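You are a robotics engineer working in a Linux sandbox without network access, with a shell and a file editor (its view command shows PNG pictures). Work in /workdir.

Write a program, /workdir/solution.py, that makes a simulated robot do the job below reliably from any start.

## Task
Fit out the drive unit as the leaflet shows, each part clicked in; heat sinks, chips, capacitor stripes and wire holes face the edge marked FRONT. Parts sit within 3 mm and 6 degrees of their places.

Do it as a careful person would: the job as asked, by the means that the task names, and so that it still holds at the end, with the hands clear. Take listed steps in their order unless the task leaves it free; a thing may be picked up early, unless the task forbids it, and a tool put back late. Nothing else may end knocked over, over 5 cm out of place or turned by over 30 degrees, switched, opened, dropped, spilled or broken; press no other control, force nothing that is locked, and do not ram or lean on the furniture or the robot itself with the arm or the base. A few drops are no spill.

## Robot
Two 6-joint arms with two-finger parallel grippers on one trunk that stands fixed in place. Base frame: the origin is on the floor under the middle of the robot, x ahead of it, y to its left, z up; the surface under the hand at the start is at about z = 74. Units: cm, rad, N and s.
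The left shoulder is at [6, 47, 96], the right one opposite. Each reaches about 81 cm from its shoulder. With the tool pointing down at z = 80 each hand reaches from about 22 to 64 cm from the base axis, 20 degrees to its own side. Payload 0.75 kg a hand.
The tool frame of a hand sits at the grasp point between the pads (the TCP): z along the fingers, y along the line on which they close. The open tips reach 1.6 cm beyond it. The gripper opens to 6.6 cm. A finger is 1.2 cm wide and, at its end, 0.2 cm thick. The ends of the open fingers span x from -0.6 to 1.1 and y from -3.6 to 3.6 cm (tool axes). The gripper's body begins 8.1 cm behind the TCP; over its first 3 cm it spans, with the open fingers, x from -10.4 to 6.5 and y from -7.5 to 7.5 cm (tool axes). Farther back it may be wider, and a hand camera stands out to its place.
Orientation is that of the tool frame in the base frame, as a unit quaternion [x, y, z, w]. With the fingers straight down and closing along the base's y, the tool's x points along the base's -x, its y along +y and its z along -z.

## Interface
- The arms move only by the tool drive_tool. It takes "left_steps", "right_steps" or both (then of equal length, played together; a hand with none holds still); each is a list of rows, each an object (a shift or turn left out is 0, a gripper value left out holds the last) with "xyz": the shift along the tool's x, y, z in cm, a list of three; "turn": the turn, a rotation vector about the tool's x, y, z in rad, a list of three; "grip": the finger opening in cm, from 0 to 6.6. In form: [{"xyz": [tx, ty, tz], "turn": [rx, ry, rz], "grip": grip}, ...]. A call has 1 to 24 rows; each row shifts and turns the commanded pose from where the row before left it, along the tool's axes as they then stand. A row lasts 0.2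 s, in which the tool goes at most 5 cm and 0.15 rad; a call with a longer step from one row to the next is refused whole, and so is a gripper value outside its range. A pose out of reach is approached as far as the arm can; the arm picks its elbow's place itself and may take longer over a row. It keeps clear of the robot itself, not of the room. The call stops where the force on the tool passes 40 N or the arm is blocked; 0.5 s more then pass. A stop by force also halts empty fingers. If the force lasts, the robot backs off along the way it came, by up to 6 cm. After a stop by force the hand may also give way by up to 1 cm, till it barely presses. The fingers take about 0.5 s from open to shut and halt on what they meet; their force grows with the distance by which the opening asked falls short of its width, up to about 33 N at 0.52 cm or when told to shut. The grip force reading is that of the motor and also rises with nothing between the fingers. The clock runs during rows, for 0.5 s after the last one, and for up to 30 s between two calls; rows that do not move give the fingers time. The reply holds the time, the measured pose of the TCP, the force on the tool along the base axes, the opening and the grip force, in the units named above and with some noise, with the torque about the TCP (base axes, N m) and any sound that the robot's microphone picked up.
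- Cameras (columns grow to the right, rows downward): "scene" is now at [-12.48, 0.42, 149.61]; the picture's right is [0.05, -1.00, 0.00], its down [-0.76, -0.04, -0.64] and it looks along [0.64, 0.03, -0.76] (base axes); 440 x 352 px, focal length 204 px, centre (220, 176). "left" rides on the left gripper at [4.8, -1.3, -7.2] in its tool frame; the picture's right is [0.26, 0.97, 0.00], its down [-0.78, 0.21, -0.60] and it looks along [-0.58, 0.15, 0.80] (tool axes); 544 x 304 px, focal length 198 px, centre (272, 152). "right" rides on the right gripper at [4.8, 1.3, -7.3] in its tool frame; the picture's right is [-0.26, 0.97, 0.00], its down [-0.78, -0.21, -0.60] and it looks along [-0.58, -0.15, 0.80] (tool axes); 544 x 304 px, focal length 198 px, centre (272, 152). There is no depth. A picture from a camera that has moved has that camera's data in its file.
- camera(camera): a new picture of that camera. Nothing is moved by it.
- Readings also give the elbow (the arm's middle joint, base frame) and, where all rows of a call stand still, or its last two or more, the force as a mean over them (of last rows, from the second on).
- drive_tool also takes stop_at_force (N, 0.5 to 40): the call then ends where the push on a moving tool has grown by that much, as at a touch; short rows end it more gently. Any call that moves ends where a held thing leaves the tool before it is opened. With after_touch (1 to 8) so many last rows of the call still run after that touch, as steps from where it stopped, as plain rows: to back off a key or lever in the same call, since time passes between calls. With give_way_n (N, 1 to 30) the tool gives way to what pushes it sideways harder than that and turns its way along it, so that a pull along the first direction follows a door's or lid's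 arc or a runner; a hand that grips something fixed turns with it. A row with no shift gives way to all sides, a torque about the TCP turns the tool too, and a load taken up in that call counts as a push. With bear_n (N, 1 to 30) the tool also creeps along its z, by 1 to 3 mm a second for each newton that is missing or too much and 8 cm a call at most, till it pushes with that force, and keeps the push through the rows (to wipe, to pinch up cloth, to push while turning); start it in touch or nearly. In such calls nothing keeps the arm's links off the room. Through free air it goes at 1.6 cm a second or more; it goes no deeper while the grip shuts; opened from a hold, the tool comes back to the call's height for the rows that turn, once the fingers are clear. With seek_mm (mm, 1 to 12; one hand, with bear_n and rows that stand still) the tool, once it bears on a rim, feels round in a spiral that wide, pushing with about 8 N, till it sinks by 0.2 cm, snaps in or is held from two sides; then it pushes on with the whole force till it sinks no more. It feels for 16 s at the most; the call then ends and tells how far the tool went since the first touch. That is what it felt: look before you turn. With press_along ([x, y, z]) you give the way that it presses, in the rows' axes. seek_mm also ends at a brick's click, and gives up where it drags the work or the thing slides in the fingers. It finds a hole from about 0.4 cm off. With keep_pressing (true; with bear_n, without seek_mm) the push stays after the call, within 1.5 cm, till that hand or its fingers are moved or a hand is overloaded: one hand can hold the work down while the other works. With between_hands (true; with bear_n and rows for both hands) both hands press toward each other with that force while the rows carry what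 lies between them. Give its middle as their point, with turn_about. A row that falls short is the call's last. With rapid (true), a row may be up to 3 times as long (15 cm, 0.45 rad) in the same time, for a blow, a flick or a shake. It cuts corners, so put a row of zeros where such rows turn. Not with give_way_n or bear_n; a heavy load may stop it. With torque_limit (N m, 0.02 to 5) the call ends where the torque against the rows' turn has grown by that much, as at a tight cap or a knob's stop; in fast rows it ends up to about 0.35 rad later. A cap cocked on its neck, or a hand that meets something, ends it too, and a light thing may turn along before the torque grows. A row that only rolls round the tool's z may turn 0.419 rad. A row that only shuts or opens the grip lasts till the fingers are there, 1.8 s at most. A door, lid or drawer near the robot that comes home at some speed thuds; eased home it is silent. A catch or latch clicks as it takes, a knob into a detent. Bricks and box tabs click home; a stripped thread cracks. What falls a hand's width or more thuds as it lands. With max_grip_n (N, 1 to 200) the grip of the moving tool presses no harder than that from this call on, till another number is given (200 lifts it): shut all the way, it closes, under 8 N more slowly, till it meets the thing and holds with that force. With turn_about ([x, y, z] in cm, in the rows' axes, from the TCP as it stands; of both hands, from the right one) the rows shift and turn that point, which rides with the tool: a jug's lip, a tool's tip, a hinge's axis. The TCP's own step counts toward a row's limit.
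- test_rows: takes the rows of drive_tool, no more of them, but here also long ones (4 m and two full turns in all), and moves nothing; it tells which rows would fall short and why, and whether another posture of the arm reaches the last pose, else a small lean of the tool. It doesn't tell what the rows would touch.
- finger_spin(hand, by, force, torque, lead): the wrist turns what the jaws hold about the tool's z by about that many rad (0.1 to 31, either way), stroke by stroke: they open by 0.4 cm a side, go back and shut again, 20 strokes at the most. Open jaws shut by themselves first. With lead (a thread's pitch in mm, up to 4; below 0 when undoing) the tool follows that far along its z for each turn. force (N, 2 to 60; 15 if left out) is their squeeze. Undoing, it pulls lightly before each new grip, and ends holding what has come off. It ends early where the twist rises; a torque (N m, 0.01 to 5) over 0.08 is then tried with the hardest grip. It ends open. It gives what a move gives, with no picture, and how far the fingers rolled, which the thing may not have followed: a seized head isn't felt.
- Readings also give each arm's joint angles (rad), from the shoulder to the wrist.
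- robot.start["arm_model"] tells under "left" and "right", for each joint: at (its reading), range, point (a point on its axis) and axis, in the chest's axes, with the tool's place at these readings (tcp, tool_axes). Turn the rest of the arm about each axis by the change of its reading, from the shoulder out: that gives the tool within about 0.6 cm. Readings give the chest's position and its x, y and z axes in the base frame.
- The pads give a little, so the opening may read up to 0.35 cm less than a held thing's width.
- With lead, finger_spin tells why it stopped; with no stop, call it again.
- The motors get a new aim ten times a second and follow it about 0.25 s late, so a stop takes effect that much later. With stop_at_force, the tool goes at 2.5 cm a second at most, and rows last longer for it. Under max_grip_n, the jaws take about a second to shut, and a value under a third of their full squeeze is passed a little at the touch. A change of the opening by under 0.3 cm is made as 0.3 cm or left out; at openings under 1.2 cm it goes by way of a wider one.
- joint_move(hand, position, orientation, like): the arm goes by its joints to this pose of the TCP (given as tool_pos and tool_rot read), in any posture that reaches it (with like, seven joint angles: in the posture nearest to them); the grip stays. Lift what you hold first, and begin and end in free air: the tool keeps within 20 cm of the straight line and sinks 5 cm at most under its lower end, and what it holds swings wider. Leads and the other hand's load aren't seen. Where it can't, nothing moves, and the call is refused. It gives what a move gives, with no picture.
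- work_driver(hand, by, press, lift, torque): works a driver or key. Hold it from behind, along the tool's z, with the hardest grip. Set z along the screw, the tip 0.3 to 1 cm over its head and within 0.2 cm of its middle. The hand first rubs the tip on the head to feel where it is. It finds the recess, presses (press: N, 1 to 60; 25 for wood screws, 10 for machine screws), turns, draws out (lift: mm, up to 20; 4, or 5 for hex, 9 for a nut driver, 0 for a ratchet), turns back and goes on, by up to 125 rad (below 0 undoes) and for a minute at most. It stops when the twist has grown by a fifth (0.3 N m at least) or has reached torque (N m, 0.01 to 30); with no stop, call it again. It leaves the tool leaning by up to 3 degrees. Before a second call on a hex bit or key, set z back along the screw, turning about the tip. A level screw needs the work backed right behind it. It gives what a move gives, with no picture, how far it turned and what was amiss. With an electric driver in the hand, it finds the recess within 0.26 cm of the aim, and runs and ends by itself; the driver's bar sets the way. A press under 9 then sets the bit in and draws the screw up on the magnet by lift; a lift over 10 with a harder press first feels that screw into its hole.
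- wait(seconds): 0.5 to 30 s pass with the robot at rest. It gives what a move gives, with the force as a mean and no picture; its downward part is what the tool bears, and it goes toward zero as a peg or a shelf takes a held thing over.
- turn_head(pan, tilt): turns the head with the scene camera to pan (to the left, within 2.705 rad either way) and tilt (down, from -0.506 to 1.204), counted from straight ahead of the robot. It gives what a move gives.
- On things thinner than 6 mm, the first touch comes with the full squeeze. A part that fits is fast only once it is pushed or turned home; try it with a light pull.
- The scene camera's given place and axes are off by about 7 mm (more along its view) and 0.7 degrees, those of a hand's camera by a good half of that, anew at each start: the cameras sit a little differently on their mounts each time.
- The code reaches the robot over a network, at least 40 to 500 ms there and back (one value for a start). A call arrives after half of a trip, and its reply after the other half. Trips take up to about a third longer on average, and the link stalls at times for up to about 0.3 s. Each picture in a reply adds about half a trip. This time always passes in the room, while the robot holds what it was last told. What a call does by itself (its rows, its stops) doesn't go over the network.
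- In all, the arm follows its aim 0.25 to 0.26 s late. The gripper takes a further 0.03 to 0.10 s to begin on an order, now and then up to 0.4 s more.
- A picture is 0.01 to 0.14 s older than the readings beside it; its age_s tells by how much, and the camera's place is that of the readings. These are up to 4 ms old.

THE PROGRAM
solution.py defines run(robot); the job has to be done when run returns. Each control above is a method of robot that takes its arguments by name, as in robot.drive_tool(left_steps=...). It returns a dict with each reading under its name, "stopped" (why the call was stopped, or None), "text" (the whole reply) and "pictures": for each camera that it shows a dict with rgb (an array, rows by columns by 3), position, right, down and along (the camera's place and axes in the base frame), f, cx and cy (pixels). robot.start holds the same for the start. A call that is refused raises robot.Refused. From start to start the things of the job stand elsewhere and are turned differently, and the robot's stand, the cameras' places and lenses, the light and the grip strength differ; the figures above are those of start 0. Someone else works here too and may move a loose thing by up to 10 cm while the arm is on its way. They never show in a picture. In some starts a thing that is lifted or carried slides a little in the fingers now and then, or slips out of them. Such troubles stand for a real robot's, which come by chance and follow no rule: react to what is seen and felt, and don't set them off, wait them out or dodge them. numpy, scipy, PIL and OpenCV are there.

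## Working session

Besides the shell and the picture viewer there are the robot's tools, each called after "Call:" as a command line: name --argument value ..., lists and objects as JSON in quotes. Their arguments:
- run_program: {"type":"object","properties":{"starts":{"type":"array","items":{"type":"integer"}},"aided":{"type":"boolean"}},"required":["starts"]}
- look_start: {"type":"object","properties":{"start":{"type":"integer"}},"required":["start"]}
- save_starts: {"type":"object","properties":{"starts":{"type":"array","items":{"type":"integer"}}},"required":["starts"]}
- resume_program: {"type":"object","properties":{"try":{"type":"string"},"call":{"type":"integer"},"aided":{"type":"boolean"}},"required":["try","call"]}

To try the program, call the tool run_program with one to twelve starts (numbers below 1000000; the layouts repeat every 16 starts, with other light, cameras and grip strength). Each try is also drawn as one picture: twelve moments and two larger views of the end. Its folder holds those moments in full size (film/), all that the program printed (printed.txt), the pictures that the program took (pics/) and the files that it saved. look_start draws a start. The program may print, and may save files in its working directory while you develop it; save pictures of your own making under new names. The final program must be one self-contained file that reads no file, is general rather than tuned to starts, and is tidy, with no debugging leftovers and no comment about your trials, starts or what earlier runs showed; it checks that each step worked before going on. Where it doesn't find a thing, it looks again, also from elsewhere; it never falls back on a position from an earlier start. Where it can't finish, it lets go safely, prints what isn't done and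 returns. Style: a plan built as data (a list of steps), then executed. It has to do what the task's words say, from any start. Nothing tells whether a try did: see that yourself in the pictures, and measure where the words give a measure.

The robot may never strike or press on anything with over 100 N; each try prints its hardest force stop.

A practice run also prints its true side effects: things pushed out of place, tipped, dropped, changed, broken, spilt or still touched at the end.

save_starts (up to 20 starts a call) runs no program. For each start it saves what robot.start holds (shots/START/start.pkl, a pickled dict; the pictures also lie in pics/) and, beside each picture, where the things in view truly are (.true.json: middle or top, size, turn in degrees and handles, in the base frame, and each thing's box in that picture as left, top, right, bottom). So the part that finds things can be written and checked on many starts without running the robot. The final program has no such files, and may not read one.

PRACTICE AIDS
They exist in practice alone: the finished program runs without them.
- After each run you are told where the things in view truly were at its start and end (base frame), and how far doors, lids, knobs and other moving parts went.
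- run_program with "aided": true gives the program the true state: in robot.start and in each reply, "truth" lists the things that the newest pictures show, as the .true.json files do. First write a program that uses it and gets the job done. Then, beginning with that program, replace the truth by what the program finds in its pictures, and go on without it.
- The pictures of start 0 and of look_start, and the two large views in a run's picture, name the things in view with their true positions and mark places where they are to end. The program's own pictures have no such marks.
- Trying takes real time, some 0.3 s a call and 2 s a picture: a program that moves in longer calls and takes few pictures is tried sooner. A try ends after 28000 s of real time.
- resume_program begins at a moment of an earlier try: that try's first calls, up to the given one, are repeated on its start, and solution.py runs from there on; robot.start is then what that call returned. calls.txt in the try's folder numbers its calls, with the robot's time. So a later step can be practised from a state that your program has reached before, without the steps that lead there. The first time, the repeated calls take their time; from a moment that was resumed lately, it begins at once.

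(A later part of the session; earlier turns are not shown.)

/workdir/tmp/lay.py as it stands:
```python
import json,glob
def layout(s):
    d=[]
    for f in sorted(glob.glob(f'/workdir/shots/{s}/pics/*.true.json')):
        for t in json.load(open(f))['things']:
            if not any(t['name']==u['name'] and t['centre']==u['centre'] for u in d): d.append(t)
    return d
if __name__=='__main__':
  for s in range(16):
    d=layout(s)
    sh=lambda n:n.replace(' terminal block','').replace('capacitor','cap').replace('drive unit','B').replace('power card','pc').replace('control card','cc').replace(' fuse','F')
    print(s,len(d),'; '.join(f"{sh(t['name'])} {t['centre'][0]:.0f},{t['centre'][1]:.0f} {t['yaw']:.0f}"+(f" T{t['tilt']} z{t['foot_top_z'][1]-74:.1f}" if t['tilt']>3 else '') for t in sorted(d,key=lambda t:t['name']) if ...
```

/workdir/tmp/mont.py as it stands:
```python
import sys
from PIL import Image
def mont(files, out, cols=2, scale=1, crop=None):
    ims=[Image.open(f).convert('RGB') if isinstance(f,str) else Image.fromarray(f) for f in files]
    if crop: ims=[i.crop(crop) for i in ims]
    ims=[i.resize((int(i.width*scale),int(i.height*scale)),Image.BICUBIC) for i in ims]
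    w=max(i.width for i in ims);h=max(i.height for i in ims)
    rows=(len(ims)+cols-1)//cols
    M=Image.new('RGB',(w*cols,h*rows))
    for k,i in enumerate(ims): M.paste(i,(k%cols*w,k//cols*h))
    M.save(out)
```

```bash
cd /workdir && cat src/g_eyes.py src/h_plan.py
```

```text
# ---------------------------------------------------------------- looking

# How far a hand's true pose strays from its calibrated one.
STRAY = np.diag(np.repeat((0.06, 0.25 * DEG), 3) ** 2)


class Eyes:
    """Takes pictures, and learns the place of the board and the errors of the arms from them."""

    def __init__(self, body):
        self.body, self.robot, self.room = body, body.robot, body.room
        self.state = np.zeros(33)
        self.doubt = np.diag(np.r_[ARM_SPREADS, ARM_SPREADS, 0, 0, 0] ** 2)
        self.scene, self.hints = None, []

    def view(self, arm):
        view = View(self.robot.camera(camera=arm.name)['pictures'][arm.name])
        view.arm, view.reading = arm, arm.reading
        return self.set_up(view)

    def set_up(self, view):
        arm = view.arm
        view.pose = arm.truly(view.reading) @ arm.mount
        view.free = 1 - grow(arm.fingers(view), 2)
        return view.without(self.outline(view, self.body.other(arm)))

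    def outline(self, view, arm):
        """The pixels that an arm covers in a view from elsewhere."""
        camera = inverse(view.pose)
        faces, near = view.draw(carry(camera @ arm.pose, finger_quads(arm.gap)))
        if arm.part:
            faces = near > view.draw(carry(camera @ arm.pose @ arm.hold, arm.part.shape.quads))[1]
        mask = grow((faces > 0).astype('f'), 3)
        for *middle, radius in placed(camera, np.vstack([placed(arm.pose, hand_balls(arm.side, 0, BODY)), link_balls(arm, arm.joints)])):
            if middle[2] > radius:
                cv2.circle(mask, view.pixels(np.array(middle)).astype(int).tolist(), int(view.f * radius / middle[2]), 1, -1)
        return mask

    def adopt(self, state):
        self.state = state
        self.body.arms[0].errors, self.body.arms[1].errors = state[:15], state[15:30]
        self.room.board = pose_of((*state[30:32], TABLE), rot_z(state[32]))

    def put_board(self, pose):
        self.adopt(np.r_[self.state[:30], pose[:2, 3], np.arctan2(pose[1, 0], pose[0, 0])])
        self.doubt[30:] = self.doubt[:, 30:] = 0
        self.doubt[30:, 30:] = np.diag((1.5, 1.5, 0.04)) ** 2

    def board_from(self, view, state):
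        errors = state[:15] if view.arm.side > 0 else state[15:30]
        return inverse(view.arm.truly(view.reading, errors) @ view.arm.mount) @ pose_of((*state[30:32], TABLE), rot_z(state[32]))

    def linearised(self, view, state):
        pose = self.board_from(view, state)
        slopes = np.array([step_between(pose, self.board_from(view, state + d)) for d in 1e-4 * np.eye(33)]).T / 1e-4
        lever = adjoint(inverse(view.arm.mount @ pose))
        return pose, slopes, slopes @ self.doubt @ slopes.T + lever @ STRAY @ lever.T

    def sight_board(self, view):
        """The board's pose as this view has it, or None; what is learnt goes into the calibration."""
        shape, arm, clear = board_shape(self.room.filled), view.arm, view
        if arm.part:
            clear = view.without(view.draw(carry(inverse(arm.mount) @ arm.hold, arm.part.shape.quads))[0] > 0)
        self.doubt[30:, 30:] += np.diag((0.02, 0.02, 0.001)) ** 2
        expected, slopes, doubt = self.linearised(view, self.state)
        prior, pose = np.linalg.inv(doubt), expected
        if np.trace(doubt[:3, :3]) > 0.2:
            pose = slide(clear, shape, pose, 4, 45, (-0.06, 0, 0.06))[1]
        fit = Fit(clear, shape, pose, (4, 4, 2, 2, 1, 1), prior, expected)
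        miss = step_between(expected, fit.pose)
        LOG('  board', fit.match, miss @ prior @ miss, dstep(expected, fit.pose)); view.fit = fit  #D
        if fit.match < 0.45 or miss @ prior @ miss > 60:
            return None
        state = self.state
        for _ in range(2):
            expected, slopes, doubt = self.linearised(view, state)
            miss = step_between(expected, fit.pose) + slopes @ (state - self.state)
            state = self.state + self.doubt @ slopes.T @ np.linalg.solve(doubt, miss)
        noise = np.linalg.inv(fit.info + 1e-3 * np.eye(6))
        self.doubt -= self.doubt @ slopes.T @ np.linalg.solve(doubt + noise, slopes @ self.doubt)
        self.adopt(state)
        view.pose = view.arm.truly(view.reading) @ view.arm.mount
        return view.pose @ fit.pose

    def overview(self):
        """The scene camera's picture, with the arms out of the way."""
        for arm in self.body.arms:
            self.body.park(arm)
        view = View(self.robot.camera(camera='scene')['pictures']['scene'])
        view.pose = view.pose if self.scene is None else self.scene
        for arm in self.body.arms:
            view = view.without(self.outline(view, arm))
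        return Scan(view, self.room)

    def find_board(self):
        """The board's pose as the scene camera has it; the head turns if it is not in sight."""
        for pan, tilt in ((0, 0.9), (0.35, 0.95), (-0.35, 0.95), (0, 0.9)):
            scan = self.overview()
            pose = scan.slab(board_shape(self.room.filled), ('pcb', 'leaf'), PCB, 1)
            if pose is not None:
                self.put_board(pose)
                return scan, pose
            self.body.note(self.robot.turn_head(pan=pan, tilt=tilt))
            self.scene = None
        raise Setback('the drive unit is not in sight')

    def calibrate(self, arm):
        """Looks at the board from several sides; tells whether it was seen."""
        away = self.room.board[:3, 3] - arm.shoulder
        heading, reach = rot_z(np.arctan2(away[1], away[0])), min(norm(away[:2]), 56)
        views = [self.view(arm)]
        for spin, tilt, short, height in ((0, 10, 0, 92), (70, 0, 3, 86), (-70, 15, 2, 87)):
            rot = heading @ rot_y(-tilt * DEG) @ rot_z(spin * DEG) @ DOWN
            for back in range(short, 30, 3):
                pose = pose_of(arm.shoulder * (1, 1, 0) + heading @ (reach - back, 0, height), rot)
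                if self.body.room_for(arm, arm.joints_for(pose), OPEN, self.room.boxes()).min() > 2.9:
                    break
            self.body.travel(arm, pose, OPEN)
            views.append(self.view(arm))
        arm.find_mount(views)
        seen = [self.sight_board(self.set_up(view)) is not None for view in views[1:]]
        self.body.park(arm)
        return sum(seen) > 1

    def get_bearings(self):
        """Finds board, leaflet and tray, and calibrates the arms and the scene camera on the board."""
        for arm in self.body.arms:
            scan, board = self.find_board()
            self.room.leaflet = scan.leaflet()
            if not self.calibrate(arm):
                raise Setback(f'the {arm.name} camera does not make out the drive unit')
        camera = scan.view.pose[:3, 3]
        a, b = (carry(pose, PCB * Z) - camera for pose in (board, self.room.board))
        self.scene = scan.view.pose = pose_of(camera, rot_of(np.cross(a, b) / norm(a) / norm(b)) @ scan.view.pose[:3, :3])
        self.room.leaflet, self.room.tray = scan.leaflet(), scan.slab(TRAY, ('black',), 1.3, 2)

    def sight_tray(self, view):
        fit = Fit(view, TRAY, inverse(view.pose) @ self.room.tray, (4, 4, 2, 2), belief(np.eye(3), (0.5, 0.5, 0.2), 0.012))
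        LOG('  tray', fit.match, dstep(self.room.tray, view.pose @ fit.pose))  #D
        if fit.match > 0.5:
            self.room.tray = level(view.pose @ fit.pose)

    def read(self, view, wanted=None):
        """Brings the list of loose parts up to date with a view; gives the wanted part as it now lies, or None."""
        room, scan, camera = self.room, Scan(view, self.room), view.pose[:3, 3]
        if wanted:
            room.parts.remove(wanted)
            scan.expect()
            pixel = view.pixels(carry(inverse(view.pose), wanted.middle))
            old = wanted  #D
            wanted = scan.recognise({rival.name for rival in wanted.rivals}, pixel, wanted)
            LOG('  wanted', wanted and (wanted.name, round(wanted.match, 2), round(wanted.gain, 1), dstep(old.pose, wanted.pose), len(wanted.rivals)))  #D
            room.parts += [wanted] if wanted else []
        scan.expect()
        for part in list(room.parts):
            if part is not wanted and scan.lacks(part):
                LOG('  gone', part.name, part.middle)  #D
                room.parts.remove(part)
        for blob in scan.blobs():
            sight = blob.place - camera
            if self.known(blob.place) or norm(sight) > 45:
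                continue
            if blob.whole and norm(sight) < 24 and sight[2] < -0.65 * norm(sight):
                part = scan.recognise(blob.names, blob.pixel)
                LOG('  blob', blob.place, part and (part.name, part.middle, 'up', part.pose[2, :3], round(part.match, 2), round(part.gain, 1), len(part.rivals)))  #D
                if part and not self.known(part.middle):
                    room.parts.append(part)
                    scan.expect()
                    continue
            self.hints.append((norm(sight), blob.place))
        SAVE('read', overlay(view, room.shape(), inverse(view.pose)))  #D
        return wanted

    def known(self, place):
        """Whether a known part, loose or fitted, lies at a place."""
        room = self.room
        things = [(part.shape, part.pose) for part in room.parts]
        things += [(KINDS[step.part].shape, room.board @ seat_of(step)) for step in room.filled]
        return any(distances(box_of(pose, shape.low, shape.high), place) < 0.4 for shape, pose in things)

    def missing(self):
        there = [part.name for part in self.room.parts + [arm.part for arm in self.body.arms if arm.part]]
        return Counter(step.part for step in PLAN if step not in self.room.filled) - Counter(there)

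    def look_at(self, place, unlike=()):
        """A near view of a place by a free hand, or None."""
        body = self.body
        for distance, arm in itertools.product((10, 15, 20), sorted(body.arms, key=lambda arm: -arm.side * place[1])):
            pose = None if arm.part else body.viewpoint(arm, place, distance, unlike)
            if pose is not None:
                body.travel(arm, pose, OPEN)
                return self.view(arm)
        return None

    def places(self, first):
        """Where to look for missing parts, the likeliest places first."""
        def hinted(within):
            while self.hints and min(self.hints, key=lambda hint: hint[0])[0] < within:
                yield self.hints.pop(int(np.argmin([hint[0] for hint in self.hints])))[1]

        yield from first
        yield from itertools.islice(hinted(28), 3)
        spots = [blob.place for blob in self.overview().blobs(afar=True)]
        on_board = [place for place in spots if self.room.heights(place[None])[0] > TABLE + 2]
        yield from sorted((place for place in spots if self.room.heights(place[None])[0] <= TABLE + 2), key=lambda place: -place[1])
        yield from itertools.islice(hinted(45), 60)
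        yield from on_board
        for y, x in itertools.product(range(45, -46, -15), (27, 42, 57, 72)):
            yield np.array([x, y, TABLE + 1.5])
            yield from itertools.islice(hinted(28), 6)

    def search(self, first=()):
        """Looks round until every part that is still to be fitted is known."""
        looks = []
        for place in self.places(first) if self.missing() else ():
            sights = [sight for spot, sight in looks if norm(spot - place) < 3]
            if len(sights) < 2 and not self.known(place):
                LOG(' look at', place, len(sights))  #D
                view = self.look_at(place, sights)
                if view:
                    looks.append((place, (place - view.pose[:3, 3]) / norm(place - view.pose[:3, 3])))
                    if self.room.tray is not None and norm(place - self.room.tray[:3, 3]) < 14:
                        self.sight_tray(view)
                    self.read(view)
            if not self.missing():
                break
        self.hints = []


# ---------------------------------------------------------------- choosing grips and routes

# Tool poses in a part's frame, the widths that the fingers meet and what speaks against each grip.
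Grips = namedtuple('Grips', 'poses widths costs')
BACK_OFF, LIFT = 5.5, 6.0
SET_DOWN, HAND_OVER = 2.5, 3.0


def some(grips, which):
    return Grips(*(field[which] for field in grips))


def pinches_of(kind):
    """Where a part can be pinched: the line on which the fingers close, the point, the width and a cost."""
    (x, y, z), middle = kind.shape.high - kind.shape.low, kind.shape.middle
    if kind.sort == 'card':
        return [(Y, (0, middle[1], 3.9), y, 0), (X, (0, 0, 4.0), x, 2.5), (Z, (0, 0, z / 2), z, 3)] + [
            (Y, (side * 1.6, middle[1], height), y, cost) for side in (-1, 1) for height, cost in ((3.9, 0.8), (2.8, 1.2))]
    if kind.sort == 'relay':
        return [(X, (0, 0, 2.5), x, 0), (Y, (0, 0, 2.5), y, 0.1), (X, (0, 0, 1.4), x, 0.5), (Y, (0, 0, 1.4), y, 0.5)]
    if kind.sort == 'capacitor':
        return [(rot_z(a * DEG) @ X, (0, 0, 2.6), x, 0) for a in range(0, 180, 30)] + [(X, (0, 0, 1.1), x, 1), (Z, middle, z, 1)]
    if kind.sort == 'choke':
        return [(rot_z(a * DEG) @ X, (0, 0, 1.75), 2.7, 0.5 * (a % 90 > 0)) for a in range(0, 180, 45)] + [(Z, middle, z, 2)]
    if kind.sort == 'fuse':
        return [(Y, (0, 0, 2.45), y, 0), (X, (0, 0, 2.25), x, 0.3), (Z, (0.8, 0, z / 2), z, 3)]
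    return [(Y, (0, 0, 1.8), y, 0), (X, (0, 0, 1.8), x, 0.1), (Z, middle, z, 1)]


@lru_cache(None)
def grips_of(name):
    kind, grips = KINDS[name], []
    for line, point, width, cost in pinches_of(kind):
        for angle, flip in itertools.product(np.arange(0, 360, 7.5) * DEG, (1, -1)):
            along = rot_of(line * angle) @ (X if line[2] else -Z)
            rot = np.c_[np.cross(flip * line, along), flip * line, along]
            for depth in (0.5, 0.2, -0.05) if kind.sort == 'fuse' else (0.5, -0.05) if cost > 2 else (0.5,):
                grips.append((pose_of(point + depth * along - rot @ TIP, rot), width, cost + 0.5 - depth))
    return Grips(*map(np.array, zip(*grips)))


def backed_off(poses, by=BACK_OFF):
    """Tool poses drawn back halfway between along the fingers and straight up."""
    way = Z - poses[..., :3, 2]
    return poses_of(poses[..., :3, 3] + by * way / (norm(way, axis=-1, keepdims=True) + 1e-9), poses[..., :3, :3])


def opening(widths, spare):
    return np.minimum(widths + spare, OPEN)


def squeeze(room, least, enough, most):
    """A cost that grows up to most as the room shrinks from enough to least, and is endless below that."""
    return np.where(room < least, np.inf, most * ((enough - room) / (enough - least)).clip(0) ** 2)


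def inverses(poses):
    rots = np.swapaxes(poses[..., :3, :3], -1, -2)
    return poses_of(-(rots @ poses[..., :3, 3:])[..., 0], rots)


def finger_gaps(poses, widths, others):
    """How far fingers at these poses and widths stay from those of a hand at the origin, as both open and shut."""
    gaps = []
    for spare in (0, 1.2):
        x, y, z, _ = placed(poses, hand_balls(1, widths + spare, TIPS)).T
        back, out = 1.6 - z, np.abs(y) - others / 2
        sides = [-back, x - 0.735 - 0.22 * back, -0.215 - 0.333 * back - x, out - 0.75 - 0.403 * back, -out]
        gaps.append(np.max(sides, 0).min(0, initial=np.inf))
    return np.minimum(*gaps)


def sharing_costs(side, givers, takers):
    """What speaks against two hands holding a part at once, for each pair of grips."""
    costs = np.full((len(givers.poses), len(takers.poses)), np.inf, 'f')
    bodies = placed(takers.poses, hand_balls(-side, 0, BODY))
    for row, pose, width in zip(costs, givers.poses, givers.widths):
        room = gap_between(bodies, placed(pose, hand_balls(side, 0, BODY)))
        able = np.flatnonzero((room > 1) & (takers.poses[:, :3, 2] @ pose[:3, 2] < 0.45))
        relative, widths = inverse(pose) @ takers.poses[able], takers.widths[able]
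        tips = np.minimum(finger_gaps(relative, widths, width), finger_gaps(inverses(relative), width, widths))
        row[able] = squeeze(room[able], 1, 4, 1) + squeeze(tips, 0.25, 0.8, 1.5)
    return costs


class Planner:
    """Finds the cheapest way for a part into its socket: directly, by setting it down or by handing it over."""

    def __init__(self, body, step, whim=0.0):
        self.body, self.room, self.kind = body, body.room, KINDS[step.part]
        grips = grips_of(step.part)
        self.grips = grips._replace(costs=grips.costs + whim * body.chance.random(len(grips.costs)))
        self.seats = self.room.board @ seat_of(step) @ twins_of(self.kind)
        self.boxes, self.tables = self.room.boxes(), {}

    @cached_property
    def rests(self):
        """Poses in which the part can be set down on a free spot."""
        grid = np.array([(x, y, TABLE + 1, 0) for x in range(29, 56, 2) for y in range(-40, 41, 2)])
        grid = grid[clearance([box for box in self.boxes if box is not BENCH], grid[:, None], 5) > 4.2, :3]
        spots = np.unique(cdist([(32, 0), (46, 0), (32, 14), (32, -14), (36, 30)], grid[:, :2]).argmin(1))
        shape, sort = self.kind.shape, self.kind.sort
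        faces = [FACES[2], FACES[4]] if sort in ('card', 'fuse') else FACES[:1] if sort == 'capacitor' else [FACES[0], FACES[2], FACES[3]]
        rots = [rot_z(yaw * DEG) @ face for face in faces for yaw in range(0, 360, 30)]
        return np.array([pose_of((*spot[:2], TABLE - ((shape.quads - shape.middle) @ rot[2]).min()) - rot @ shape.middle, rot)
                         for spot in grid[spots] for rot in rots])

    def stances(self, arm, grips, places, boxes, lean, which=np.s_[:]):
        """What speaks against each grip (columns) on the part in each place (rows)."""
        poses = (places[:, None] @ grips.poses).reshape(-1, 4, 4)
        costs = np.full(len(poses), np.inf)
        able = np.flatnonzero(poses[:, 2, 2] < -0.2)
        able = able[slack(arm.joints_for(poses[able])) > 0]
        poses, widths = poses[able], grips.widths[able % len(grips.widths)]
        way = np.array([poses, backed_off(poses, 2), backed_off(poses), pose_of(LIFT * Z) @ poses])
        joints = arm.joints_for(way)
        hands = placed(way, hand_balls(arm.side, opening(widths, 0.7), which))
        low = hands[0, :, :, 2] - hands[0, :, :, 3] - TABLE
        things = [box for box in boxes if box is not BENCH]
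        costs[able] = (lean * np.arccos(-poses[:, 2, 2].clip(-1)) ** 2 + 0.4 * poses[:, 2, :3] @ arm.mount[:3, 2] + 0.4
                       + squeeze(slack(joints).min(0), -0.03, 0.2, 1) + squeeze(-np.ptp(joints, axis=0).max(-1), -1, -0.4, 1)
                       + squeeze(low.min(1), 0.05, 0.3, 0.5) + squeeze(low[:, BODY].min(1), 0, 2, 0.7)
                       + squeeze(clearance(things, hands, 0.7).min(0), -0.35, 0.7, 5)
                       + squeeze(clearance(boxes, link_balls(arm, joints[0]), 1.5), 0, 1.5, 1))
        return costs.reshape(len(places), -1)

    def options(self, arm, grips, changes):
        """Per grip the costs of finishing by way of each seat, each rest and each grip of the other hand."""
        tables = [self.stances(arm, grips, self.seats, self.boxes, 2.5).T]
        if changes:
            again = np.min([(self.resting(hand, self.grips) + self.finishing(hand, changes - 1)).min(1) for hand in self.body.arms], 0)
            tables.append(SET_DOWN + self.resting(arm, grips).T + again + 10 * (self.kind.sort == 'card'))
            later = self.finishing(self.body.other(arm), changes - 1)
            best = np.argsort(later)[:min(np.isfinite(later).sum(), 160)]
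            tables.append(np.full((len(grips.poses), len(later)), np.inf))
            tables[2][:, best] = HAND_OVER + later[best] + sharing_costs(-arm.side, some(self.grips, best), grips).T
        return [table + grips.costs[:, None] for table in tables]

    def resting(self, arm, grips):
        if grips is not self.grips or arm not in self.tables:
            costs = self.stances(arm, grips, self.rests, self.boxes, 1.0, np.s_[:17])
            return self.tables.setdefault(arm, costs) if grips is self.grips else costs
        return self.tables[arm]

    def finishing(self, arm, changes):
        if (arm, changes) not in self.tables:
            self.tables[arm, changes] = np.hstack(self.options(arm, self.grips, changes)).min(1)
        return self.tables[arm, changes]

    def best_pick(self, parts, skews=(0,)):
        """The part to take, the arm, the grip and by how much the shutting fingers have to turn the part."""
        picks = []
        for part, arm in itertools.product(parts, self.body.arms):
            corners = carry(part.pose, part.shape.quads.reshape(-1, 3))
            sunk = (self.room.heights(corners) - corners[:, 2]).max()
            poses = pose_of(Z * sunk * (abs(sunk) < 0.8 and (part.kind.sort != 'card' or part.pose[2, 2] < 0.9))) @ np.array([part.turned(skew) for skew in skews])
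            costs = self.stances(arm, self.grips, poses, self.room.boxes(part), 1.0)
            picks += [(part, arm, skew, row + 2 * (skew != 0) + 10 * abs(skew)) for skew, row in zip(skews, costs)]
        if len(skews) == 1 and min(costs.min() for *_, costs in picks) > 3.5:
            return self.best_pick(parts, np.arange(-36, 37, 9) * DEG)
        for changes in range(3):
            totals = np.array([costs + self.finishing(arm, changes) for _, arm, _, costs in picks])
            if totals.min() < 4 + 5 * changes:
                break
        if np.isinf(totals.min()):
            raise Setback('no grip on it leads to its socket')
        which, grip = np.unravel_index(totals.argmin(), totals.shape)
        LOG(' plan', changes, totals.min(), 'pick', picks[which][3][grip], 'skew', picks[which][2] / DEG, picks[which][1].name, gname(self.grips, grip))  #D
        return *picks[which][:2], some(self.grips, grip), picks[which][2]

    def best_move(self, arm, grip):
        """What to do with the part in a hand: 'seat' or 'rest' with its pose there, or 'pass' with that and a grip."""
        held = Grips(*(np.array([field]) for field in grip))
        for changes in range(3):
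            costs = np.hstack(self.options(arm, held, changes))[0]
            for i in np.argsort(costs)[:12]:
                if costs[i] >= (3.5, 8.5, np.inf)[changes]:
                    break
                LOG(' move', changes, costs[i], i)  #D
                if i < len(self.seats):
                    return 'seat', inverse(self.room.board) @ self.seats[i]
                i -= len(self.seats)
                if i < len(self.rests):
                    return 'rest', self.rests[i]
                taken = some(self.grips, i - len(self.rests))
                pose = self.meeting(arm, grip, taken)
                if pose is not None:
                    return 'pass', pose, taken
        return None

    def meeting(self, giver, given, taken):
        """A pose of the part in which both hands reach their grips, or None."""
        chance, taker, count = self.body.chance, self.body.other(giver), 9000
        poses = poses_of(chance.uniform((26, -24, 81), (50, 24, 96), (count, 3)), Rotation.from_quat(chance.normal(size=(count, 4))).as_matrix())
        for spread in (1, 0.4, 0):
            costs = np.zeros(len(poses))
            for arm, grip, back in ((giver, given, 0), (taker, taken, 0), (giver, given, BACK_OFF), (taker, taken, BACK_OFF)):
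                hands = poses @ grip.poses @ pose_of(-back * Z)
                joints = arm.joints_for(hands)
                able = slack(joints) > 0.05
                poses, hands, joints = poses[able], hands[able], joints[able]
                balls = np.concatenate([placed(hands, hand_balls(arm.side, 3, np.s_[:17])), link_balls(arm, joints)], 1)
                costs = (costs[able] + squeeze(slack(joints), 0, 0.4, 1) + 0.03 * (joints[:, [3, 5]] ** 2).sum(1)
                         + squeeze(clearance(self.boxes + [CLUTTER], balls, 4), 2, 4, 0.5))
            middles = poses[:, :3, :3] @ self.kind.shape.middle + poses[:, :3, 3]
            aside = distances(box_of(self.room.board, (-14, -10, 0), (14, 10, 50)), middles)
            costs += (0.05 * (middles[:, 2] - TABLE) + 0.2 * (4 - aside).clip(0, 6)
                      + squeeze(clearance(self.boxes + [CLUTTER], placed(poses, part_balls(self.kind.shape))), 2, 3, 0.5))
            if not np.isfinite(costs).any():
                return None
            best = poses[np.argsort(costs)[:10]]
            nudges = chance.normal(0, spread, (80, 1, 6)) * (np.arange(80) > 0)[:, None, None]
            poses = (best @ poses_of(3 * nudges[..., :3], Rotation.from_rotvec(0.2 * nudges[:, 0, 3:]).as_matrix()[:, None])).reshape(-1, 4, 4)
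        LOG(' meeting', costs.min(), best[0][:3, 3])  #D
        return best[0]
```

```bash
cd /workdir && cat src/i_work.py tmp/dev.py tmp/lib.py tmp/sub.py
```

```text
# ---------------------------------------------------------------- doing the work

TRIES = 9


def centred(kind, hold, grip):
    """A part's pose in the hand once the pads have squared it up and brought it to their middle."""
    line = hold[:3, :3] @ grip.poses[:3, 1]
    if kind.sort in ('capacitor', 'choke') and abs(grip.poses[2, 1]) < 0.5:
        line = Y - hold[1, 2] * hold[:3, 2]
    axis = carry(grip.poses, TIP - 0.5 * Z)
    point = carry(hold, axis)
    return pose_of(point * (1, 0, 1), rot_of(np.cross(line, Y))) @ pose_of(-point) @ hold


class Fitter:
    """Carries out the steps of the plan."""

    def __init__(self, robot):
        self.robot, self.room = robot, Room()
        self.body = Body(robot, self.room)
        self.eyes = Eyes(self.body)
        self.lost = []

    def settle(self, arm, pose, point=TIP, within=(0.1, 0.1, 0.12), moves=5):
        """Nudges a point of the hand to where it would be at a pose."""
        for _ in range(moves):
            miss = carry(pose, point) - carry(arm.pose, point)
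            LOG('  settle', miss, dstep(arm.pose, pose)[3:])  #D
            if norm(miss / within) < 1 and apart(arm.pose, pose)[1] < 1.2 * DEG:
                break
            self.body.glide(arm, pose, 1.0)
        return carry(pose, point) - carry(arm.pose, point)

    def go(self, arm, pose, grip=None):
        """Travels to a pose, with the other arm out of the way."""
        self.body.park(self.body.other(arm))
        self.body.travel(arm, pose, grip)

    def take(self, arm, part, pose, grip):
        """Shuts the fingers on a part that is at a pose; tells whether they have it."""
        self.body.grip(arm, 0)
        LOG('  shut', arm.gap, grip.widths, dstep(inverse(grip.poses), inverse(arm.pose) @ pose))  #D
        if arm.gap < max(0.08, 0.6 * grip.widths - 0.6):
            return False
        arm.part, arm.hold, arm.width = part, centred(part.kind, inverse(arm.pose) @ pose, grip), arm.gap
        return True

    def let_go(self, arm, away, spare=0.8):
        """Opens the fingers a little and draws the hand back to a pose."""
        self.body.grip(arm, opening(arm.gap, spare + 0.1))
        arm.part = None
        self.body.glide(arm, away)

    def check_hold(self, arm, spread=1.0):
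        """Looks at the part in a hand, follows it if it has slid and raises if it is gone."""
        view, part = self.eyes.view(arm), arm.part
        pose = inverse(arm.mount) @ arm.hold
        about = adjoint(pose_of(0.5 * Z - TIP) @ arm.hold)
        firm, loose = (about.T @ np.diag(np.array(spreads) ** -2.0) @ about for spreads in (
            spread * np.array([0.1, 0.04, 0.1, 0.008, 0.008, 0.008]), (0.5, 0.2, 0.5, 0.05, 0.2, 0.05)))
        fit = Fit(view, part.shape, pose, (2, 2, 1, 1), firm)
        slid = Fit(view, part.shape, pose, (4, 4, 4, 2, 2, 2, 1, 1), loose)
        LOG('  hold', arm.gap, 'firm', fit.match, round(fit.evidence()), dstep(pose, fit.pose), 'loose', slid.match, round(slid.evidence()), dstep(pose, slid.pose))  #D
        if slid.evidence() > 1.25 * max(fit.evidence(), 0) + 50:
            LOG('  SLID')  #D
            fit = slid
        view.im = overlay(view, part.shape, fit.pose); SAVE('hold', view.im)  #D
        if arm.gap < 0.08:
            self.lost.append(carry(arm.pose, TIP) * (1, 1, 0) + (TABLE + 1.5) * Z)
            arm.part = None
            raise Setback(f'the {part.name} left the fingers')
        if fit.match > 0.3:
            arm.hold = arm.mount @ fit.pose
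        return view

    def pick(self, part, arm, grip, skew):
        body, planned = self.body, part
        self.go(arm, backed_off(part.turned(skew) @ grip.poses), opening(grip.widths, 3.5))
        part = self.eyes.read(self.eyes.view(arm), planned)
        if not part or not part.like(planned, 0.15, 1) or norm(part.middle - planned.middle) > 1.2:
            self.lost.append(planned.middle)
            raise Setback(f'the {planned.name} does not lie as it did')
        pose = min(part.turned(skew) @ twins_of(part.kind), key=lambda twin: apart(twin, planned.turned(skew))[1])
        goal = pose @ grip.poses
        spares = np.array([1.6, 1.3, 1.0, 0.7]) + 3 * abs(skew)
        boxes = [box for box in self.room.boxes(part) if box is not BENCH]
        room = clearance(boxes, placed(backed_off(goal, 0.3), hand_balls(arm.side, opening(grip.widths, spares))))
        gap = opening(grip.widths, spares[np.argmax(np.minimum(room, 0.5) + spares / 5 * (room > 0.2))])
        body.glide(arm, backed_off(goal, 2.6), grip=gap)
        self.settle(arm, backed_off(goal, 2.3), within=(0.15, 0.15, 0.6), moves=2)
        self.settle(arm, goal)
        if not self.take(arm, part, pose, grip):
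            body.grip(arm, gap)
            raise Setback(f'the fingers missed the {part.name}')
        self.room.parts.remove(part)
        body.glide(arm, shifted(arm.pose, LIFT * Z))
        self.check_hold(arm, 1 + 20 * abs(skew))

    def set_down(self, arm, pose):
        self.go(arm, shifted(pose @ inverse(arm.hold), LIFT * Z))
        self.check_hold(arm, 0.3)
        part, goal = arm.part, pose @ inverse(arm.hold)
        self.body.glide(arm, shifted(goal, 0.6 * Z))
        self.settle(arm, shifted(goal, -0.1 * Z), arm.hold[:3, 3], (1, 1, 0.2), 2)
        self.let_go(arm, backed_off(goal), 1.4)
        self.eyes.read(self.eyes.view(arm))
        self.lost.append(carry(pose, part.shape.middle))

    def hand_over(self, giver, pose, grip):
        body, taker = self.body, self.body.other(giver)
        self.go(giver, pose @ inverse(giver.hold))
        self.check_hold(giver, 0.3)
        part, pose = giver.part, giver.pose @ giver.hold
        body.travel(taker, pose @ grip.poses @ pose_of(-BACK_OFF * Z), opening(grip.widths, 3.0))
        for spread, back in ((0.5, 2.0), (0.15, 0)):
            view = self.eyes.view(taker)
            expected = inverse(view.pose) @ pose
            start = slide(view, part.shape, expected, 2, 30 * spread)[1]
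            fit = Fit(view, part.shape, start, (2, 2, 1, 1, 1), belief(np.eye(3), spread, 0.04 * spread), expected)
            LOG('  offered', fit.match, dstep(expected, fit.pose)); SAVE('offer', overlay(view, part.shape, fit.pose))  #D
            if fit.match < 0.35:
                body.glide(taker, pose @ grip.poses @ pose_of(-BACK_OFF * Z))
                raise Setback(f'the {taker.name} hand does not make out the {part.name}')
            pose = view.pose @ fit.pose
            body.glide(taker, pose @ grip.poses @ pose_of(-back * Z), grip=opening(grip.widths, 1.3))
            self.settle(taker, pose @ grip.poses @ pose_of(-back * Z), within=np.full(3, 0.12 + 0.1 * back), moves=4)
        if not self.take(taker, part, pose, grip):
            self.let_go(taker, taker.pose @ pose_of(-BACK_OFF * Z), grip.widths + 1.2)
            raise Setback(f'the {taker.name} hand missed the {part.name}')
        self.let_go(giver, giver.pose @ pose_of(-BACK_OFF * Z), 1.2)
        body.park(giver)
        self.check_hold(taker)

    def insert(self, arm, step, seat):
        body, kind = self.body, KINDS[step.part]
        rim = kind.socket.top - FLOOR
        self.go(arm, shifted(self.room.board @ seat @ inverse(arm.hold), LIFT * Z))
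        board = None
        for height, within in ((1.5, 0.5), (0.45, 0.08)):
            view = self.check_hold(arm, 0.3)
            seen = self.eyes.sight_board(view)
            SAVE('hold', overlay(view, board_shape(self.room.filled), view.fit.pose, im=view.im, col=(255, 255, 0)))  #D
            board = self.room.board if seen is None else seen
            self.settle(arm, shifted(board @ seat @ inverse(arm.hold), (rim + height) * Z), arm.hold[:3, 3], (within, within, 0.3))
        LOG('  over', dstep(board @ seat, arm.pose @ arm.hold))  #D
        reply = body.drive(arm, [arm.aim] * 2, bear_n=25, seek_mm=3, press_along=(-arm.pose[2, :3]).tolist())
        off = step_between(board @ seat, arm.pose @ arm.hold)
        LOG('  pressed', dstep(board @ seat, arm.pose @ arm.hold), reply[arm.name + '_contact_force'], arm.gap)  #D
        if 'snap' not in reply['text']:
            body.glide(arm, shifted(arm.pose, LIFT * Z))
            LOG('  lag', arm.aim[:3, 3] - arm.reading[:3, 3])  #D
            raise Setback(f'the {step.part} did not click in')
        self.room.filled += (step,)
        self.let_go(arm, backed_off(arm.pose))

    def advance(self, step, whim):
        """Does the next thing that brings a step nearer to its end."""
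        arm = next((arm for arm in self.body.arms if arm.part), None)
        if not arm:
            lost, self.lost = self.lost, []
            self.eyes.search(lost)
            parts = [part for part in self.room.parts if part.name == step.part]
            if not parts:
                raise Setback(f'no {step.part} is in sight')
            return self.pick(*Planner(self.body, step, whim).best_pick(parts))
        move = Planner(self.body, step, whim).best_move(arm, Grips(inverse(arm.hold), arm.gap + 0.1, 0))
        if not move:
            raise Setback('STUCK')
        if move[0] == 'seat':
            return self.insert(arm, step, *move[1:])
        return (self.set_down if move[0] == 'rest' else self.hand_over)(arm, *move[1:])

    def fit(self, step):
        setbacks = 0
        for _ in range(4 * TRIES):
            try:
                self.advance(step, 0.5 * setbacks)
            except Setback as setback:
                print(f'{step.part}: {setback}')
                LOG('SETBACK', setback)  #D
                setbacks += 1
                self.rise()
            if step in self.room.filled or setbacks == TRIES:
                break

    def rise(self):
        for arm in self.body.arms:
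            height = carry(arm.pose, TIP)[2]
            if height < TABLE + 7:
                with suppress(Setback):
                    self.body.glide(arm, backed_off(arm.pose, TABLE + 9 - height))


def run(robot):
    robot = record(robot)  #D
    fitter = Fitter(robot)
    fitter.eyes.get_bearings()
    for step in PLAN:
        LOG('STEP', step, 'cpu', time.process_time())  #D
        fitter.fit(step)
    for arm in fitter.body.arms:
        fitter.body.park(arm, OPEN)
    left = [step.part for step in PLAN if step not in fitter.room.filled]
    print('Not fitted: ' + ', '.join(left) if left else 'All parts are clicked in.')
    LOG('END', left, 'cpu', time.process_time())  #D
import pickle,time,os
np.set_printoptions(precision=2,suppress=True,linewidth=200)
class Rec:
    def __init__(s,robot):
        s.r=robot;s.start=robot.start;s.Refused=robot.Refused;s.f=open('rec.pkl','wb');s.n=0;s.last=robot.start;s.seen=list(robot.start.get('truth',[]))
        pickle.dump(('start',{},robot.start),s.f);s.t=0
    def __getattr__(s,name):
        def call(**k):
            r=getattr(s.r,name)(**k);s.n+=1;pickle.dump((name,k,r),s.f);s.f.flush()
            if 'time' in r:s.last=r;s.t=r['time']
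            if 'truth' in r:s.truth=r['truth']
            x=[l for l in r.get('text','').split('\n') if l and not l.startswith(('time','left_','right_','chest','head','left joints','right joints','stops so'))]
            if x and name!='camera':LOG('   <<',x)
            return r
        return call
LOGF=None
def LOG(*a):
    global LOGF
    if LOGF is None:LOGF=open('log.txt','w')
    print('%d %.0f'%(REC.n,REC.t),*[round(float(x),2) if isinstance(x,(float,np.floating)) else x for x in a],file=LOGF,flush=True)
def dstep(a,b):
    s=step_between(a,b);s[3:]/=DEG;return s
def overlay(view,shape,pose,S=2,im=None,col=(255,0,255)):
    if im is None: im=cv2.resize((255*(view.rgb/255.)**.75).astype('uint8'),None,fx=S,fy=S,interpolation=cv2.INTER_CUBIC)
    ids=np.r_[0,shape.patch+1][draw(carry(pose,shape.quads),view.f*S,view.cx*S,view.cy*S,view.width*S,view.height*S)[0]]
    e=(ids!=np.roll(ids,1,0))|(ids!=np.roll(ids,1,1)); im[e]=im[e]*.5+np.array(col)*.5
    return im
def SAVE(name,im):
    os.makedirs('dbg',exist_ok=True);cv2.imwrite(f'dbg/{REC.n:04d}_{name}.jpg',im[...,::-1],[1,88])
def tname(n):
    for a,b in(('two',2),('three',3),('four',4),('five',5)):n=n.replace(a,str(b))
    return n
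def gname(G,i=...):
    P=G.poses[i];return 'close%s along%s tip%s'%(P[:3,1].round(1)+0,P[:3,2].round(2)+0,carry(P,TIP).round(1)+0)
def record(robot):
    global REC,TRIES
    TRIES=4
    REC=Rec(robot);return REC
import os;os.environ["OMP_NUM_THREADS"]=os.environ["OPENBLAS_NUM_THREADS"]="1"
import sys,glob,pickle,time,json,os
sys.path.insert(0,'/workdir/tmp')
for _f in sorted(glob.glob('/workdir/src/[a-z]_*.py')): exec(compile(open(_f).read(),_f,'exec'))
exec(open('/workdir/tmp/dev.py').read())
from mont import mont
from lay import layout
def survey(s):
    d=pickle.load(open(f'/workdir/runs/010_start{s}/survey.pkl','rb'));V=[]
    for x in d['views']:
        v=View.__new__(View);v.__dict__.update(x);v.free=v.free.astype('f');V.append(v)
    return d['board'],d['tray'],V
SUR=(96,98,99,101,102,107,108,109,110,111)
def sub(p,*pairs):
    s=open('/workdir/'+p).read()
    for a,b in pairs:
        assert a in s,(p,a)
        s=s.replace(a,b)
    open('/workdir/'+p,'w').write(s)
```

Call:
run_program --starts '[1,12]' --aided true

```text
start 1: the program ran to its end; ended at 1750 s after 781 calls; force stops 7, the hardest at 50 N; side effects: none; picture: runs/011_start1/film.png
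truly, at the start (base frame, cm): drive unit middle [43.0, -2.7, 76.0], turned 3.0 degrees; power card middle [47.5, 32.0, 77.0], turned -90.0 degrees; power card middle [47.5, 25.0, 77.0], turned -90.0 degrees; power card middle [47.5, 18.0, 77.0], turned -90.0 degrees; control card middle [42.0, 22.0, 77.0], turned -90.0 degrees; relay middle [57.1, 20.9, 75.8], turned 76.0 degrees; relay middle [24.1, -2.4, 75.8], turned -76.0 degrees; relay middle [60.3, 16.2, 75.8], turned -83.0 degrees; capacitor middle [54.9, -20.5, 76.0], turned -159.0 degrees; capacitor middle [54.9, -30.4, 76.0], turned 100.0 degrees; choke middle [27.9, -17.0, 75.2], turned 44.0 degrees; choke middle [27.6, -33.1, 75.2], turned 169.0 degrees; blue fuse middle [53.2, 15.5, 74.4], turned 99.0 degrees; red fuse middle [24.0, 42.8, 74.4], turned -87.0 degrees; yellow fuse middle [40.5, 12.5, 74.5], turned 2.0 degrees; three-way terminal block middle [32.8, -32.1, 75.3], turned -137.0 degrees
truly, at the end (base frame, cm): drive unit middle [44.3, -7.0, 76.0], turned 7.0 degrees; power card middle [47.5, 32.0, 77.0], turned -90.0 degrees; power card middle [47.5, 25.0, 77.0], turned -90.0 degrees; power card middle [58.3, 41.1, 74.6], turned 147.0 degrees; control card middle [42.0, 22.0, 77.0], turned -90.0 degrees; relay middle [60.1, 25.8, 75.8], turned 4.0 degrees; relay middle [24.1, -2.4, 75.8], turned -76.0 degrees; relay middle [60.3, 16.2, 75.8], turned -83.0 degrees; capacitor middle [57.2, -20.7, 75.3], turned -137.0 degrees; capacitor middle [41.5, -19.3, 75.2], turned 178.0 degrees; choke middle [27.8, -17.1, 75.2], turned 41.0 degrees; choke middle [57.7, 10.1, 75.4], turned 99.0 degrees; blue fuse middle [53.2, 15.5, 74.4], turned 99.0 degrees; red fuse middle [24.0, 42.8, 74.4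], turned -87.0 degrees; yellow fuse middle [40.5, 12.5, 74.5], turned 2.0 degrees; three-way terminal block middle [32.8, -32.1, 75.3], turned -137.0 degrees
hand): the force on the tool passed its limit at 40 N (the readings are from after the stop); the commanded pose is now the measured one
capacitor: the capacitor did not click in
capacitor: the capacitor did not click in
capacitor: the capacitor did not click in
capacitor: stopped in row 5 (right hand): the force on the tool passed its limit at 40 N (the readings are from after the stop); the commanded pose is now the measured one
capacitor: the capacitor did not click in
capacitor: the capacitor did not click in
capacitor: the capacitor did not click in
choke: the choke did not click in
choke: the choke did not click in
choke: the choke did not click in
choke: stopped in row 5 (right hand): the force on the tool passed its limit at 40 N (the readings are from after the stop); the commanded pose is now the measured one
choke: the choke did not click in
choke: the choke did not click in
choke: the choke did not click in
choke: the choke did not click in
blue fuse: the blue fuse did not click in
blue fuse: the blue fuse did not click in
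blue fuse: the blue fuse did not click in
blue fuse: stopped in row 5 (right hand): the force on the tool passed its limit at 48 N (the readings are from after the stop); the commanded pose is now the measured one
red fuse: the right hand does not make out the choke
red fuse: the right hand does not make out the choke
red fuse: the right hand does not make out the choke
red fuse: the right hand does not make out the choke
yellow fuse: STUCK
yellow fuse: STUCK
yellow fuse: STUCK
yellow fuse: STUCK
3-way terminal block: the right hand does not make out the choke
3-way terminal block: the right hand does not make out the choke
3-way terminal block: the right hand does not make out the choke
3-way terminal block: the right hand does not make out the choke
5-way terminal block: the right hand does not make out the choke
5-way terminal block: the right hand does not make out the choke
5-way terminal block: the right hand does not make out the choke
5-way terminal block: STUCK
2-way terminal block: STUCK
2-way terminal block: STUCK
2-way terminal block: STUCK
2-way terminal block: STUCK
4-way terminal block: STUCK
4-way terminal block: STUCK
4-way terminal block: STUCK
4-way terminal block: STUCK
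Not fitted: power card, power card, power card, control card, relay, relay, relay, capacitor, capacitor, choke, choke, blue fuse, red fuse, yellow fuse, 3-way terminal block, 5-way terminal block, 2-way terminal block, 4-way terminal block

start 12: the program ran to its end; ended at 1785 s after 829 calls; force stops 3, the hardest at 40 N; side effects: none; picture: runs/011_start12/film.png
truly, at the start (base frame, cm): drive unit middle [44.1, -5.0, 76.0], turned -90.0 degrees; power card middle [52.5, 32.0, 77.0], turned -90.0 degrees; power card middle [52.5, 25.0, 77.0], turned -90.0 degrees; power card middle [52.5, 18.0, 77.0], turned -90.0 degrees; control card middle [47.0, 22.0, 77.0], turned -90.0 degrees; relay middle [46.8, 39.1, 75.4], turned -159.0 degrees; relay middle [30.9, 26.2, 75.8], turned 123.0 degrees; relay middle [57.8, -1.2, 75.8], turned 21.0 degrees; capacitor middle [34.8, -25.4, 76.0], turned 11.0 degrees; capacitor middle [43.6, -35.6, 76.0], turned -5.0 degrees; choke middle [63.3, -28.0, 75.2], turned 24.0 degrees; choke middle [56.6, -35.6, 75.2], turned -25.0 degrees; red fuse middle [60.1, 33.0, 74.4], turned 24.0 degrees; yellow fuse middle [29.8, 8.4, 74.4], turned 159.0 degrees; three-way terminal block middle [62.7, -36.3, 75.3], turned 101.0 degrees; five-way terminal block middle [42.0, -25.2, 75.3], turned 3.0 degrees
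truly, at the end (base frame, cm): drive unit middle [38.7, -4.6, 76.0], turned -80.0 degrees; power card middle [63.9, 6.0, 74.6], turned -89.0 degrees; power card middle [53.1, -10.4, 74.6], turned -78.0 degrees; power card middle [27.2, 25.5, 74.6], turned 150.0 degrees; control card middle [47.0, 22.1, 77.0], turned -90.0 degrees; relay middle [46.8, 39.1, 75.4], turned -159.0 degrees; relay middle [21.3, -13.2, 74.9], turned 137.0 degrees; relay middle [57.8, -1.2, 75.8], turned 21.0 degrees; capacitor middle [34.8, -25.4, 76.0], turned 11.0 degrees; capacitor middle [43.6, -35.6, 76.0], turned -5.0 degrees; choke middle [63.3, -28.0, 75.2], turned 24.0 degrees; choke middle [56.6, -35.6, 75.2], turned -25.0 degrees; yellow fuse middle [26.8, 9.3, 74.4], turned 134.0 degrees; three-way terminal block middle [62.7, -36.3, 75.3], turned 101.0 degrees; five-way terminal block middle [42.0, -25.2, 75.3], turned 3.0 degrees; four-way terminal block middle [47.9, -40.3, 75.3], turned 140.0 degrees
 (the readings are from after the stop); the commanded pose is now the measured one
power card: stopped in row 5 (left hand): the force on the tool passed its limit at 40 N (the readings are from after the stop) (hand on the other arm); the commanded pose is now the measured one
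power card: the power card left the fingers
power card: the power card did not click in
control card: the control card did not click in
control card: the power card left the fingers
control card: the control card does not lie as it did
control card: the control card does not lie as it did
relay: the relay does not lie as it did
relay: the relay did not click in
relay: the relay did not click in
relay: the relay did not click in
relay: the right hand does not make out the relay
relay: the left hand does not make out the relay
relay: the relay did not click in
relay: the relay did not click in
relay: the right hand does not make out the relay
relay: the left hand does not make out the relay
relay: the left hand does not make out the relay
relay: the left hand does not make out the relay
capacitor: the left hand does not make out the relay
capacitor: the left hand does not make out the relay
capacitor: the left hand does not make out the relay
capacitor: the left hand does not make out the relay
capacitor: STUCK
capacitor: STUCK
capacitor: STUCK
capacitor: STUCK
choke: the left hand does not make out the relay
choke: the left hand does not make out the relay
choke: the left hand does not make out the relay
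choke: the left hand does not make out the relay
choke: STUCK
choke: STUCK
choke: STUCK
choke: STUCK
blue fuse: STUCK
blue fuse: STUCK
blue fuse: STUCK
blue fuse: STUCK
red fuse: STUCK
red fuse: STUCK
red fuse: STUCK
red fuse: STUCK
yellow fuse: STUCK
yellow fuse: STUCK
yellow fuse: STUCK
yellow fuse: STUCK
3-way terminal block: STUCK
3-way terminal block: STUCK
3-way terminal block: STUCK
3-way terminal block: STUCK
5-way terminal block: STUCK
5-way terminal block: STUCK
5-way terminal block: STUCK
5-way terminal block: STUCK
2-way terminal block: STUCK
2-way terminal block: STUCK
2-way terminal block: STUCK
2-way terminal block: STUCK
4-way terminal block: STUCK
4-way terminal block: STUCK
4-way terminal block: STUCK
4-way terminal block: STUCK
Not fitted: power card, power card, power card, control card, relay, relay, relay, capacitor, capacitor, choke, choke, blue fuse, red fuse, yellow fuse, 3-way terminal block, 5-way terminal block, 2-way terminal block, 4-way terminal block
```

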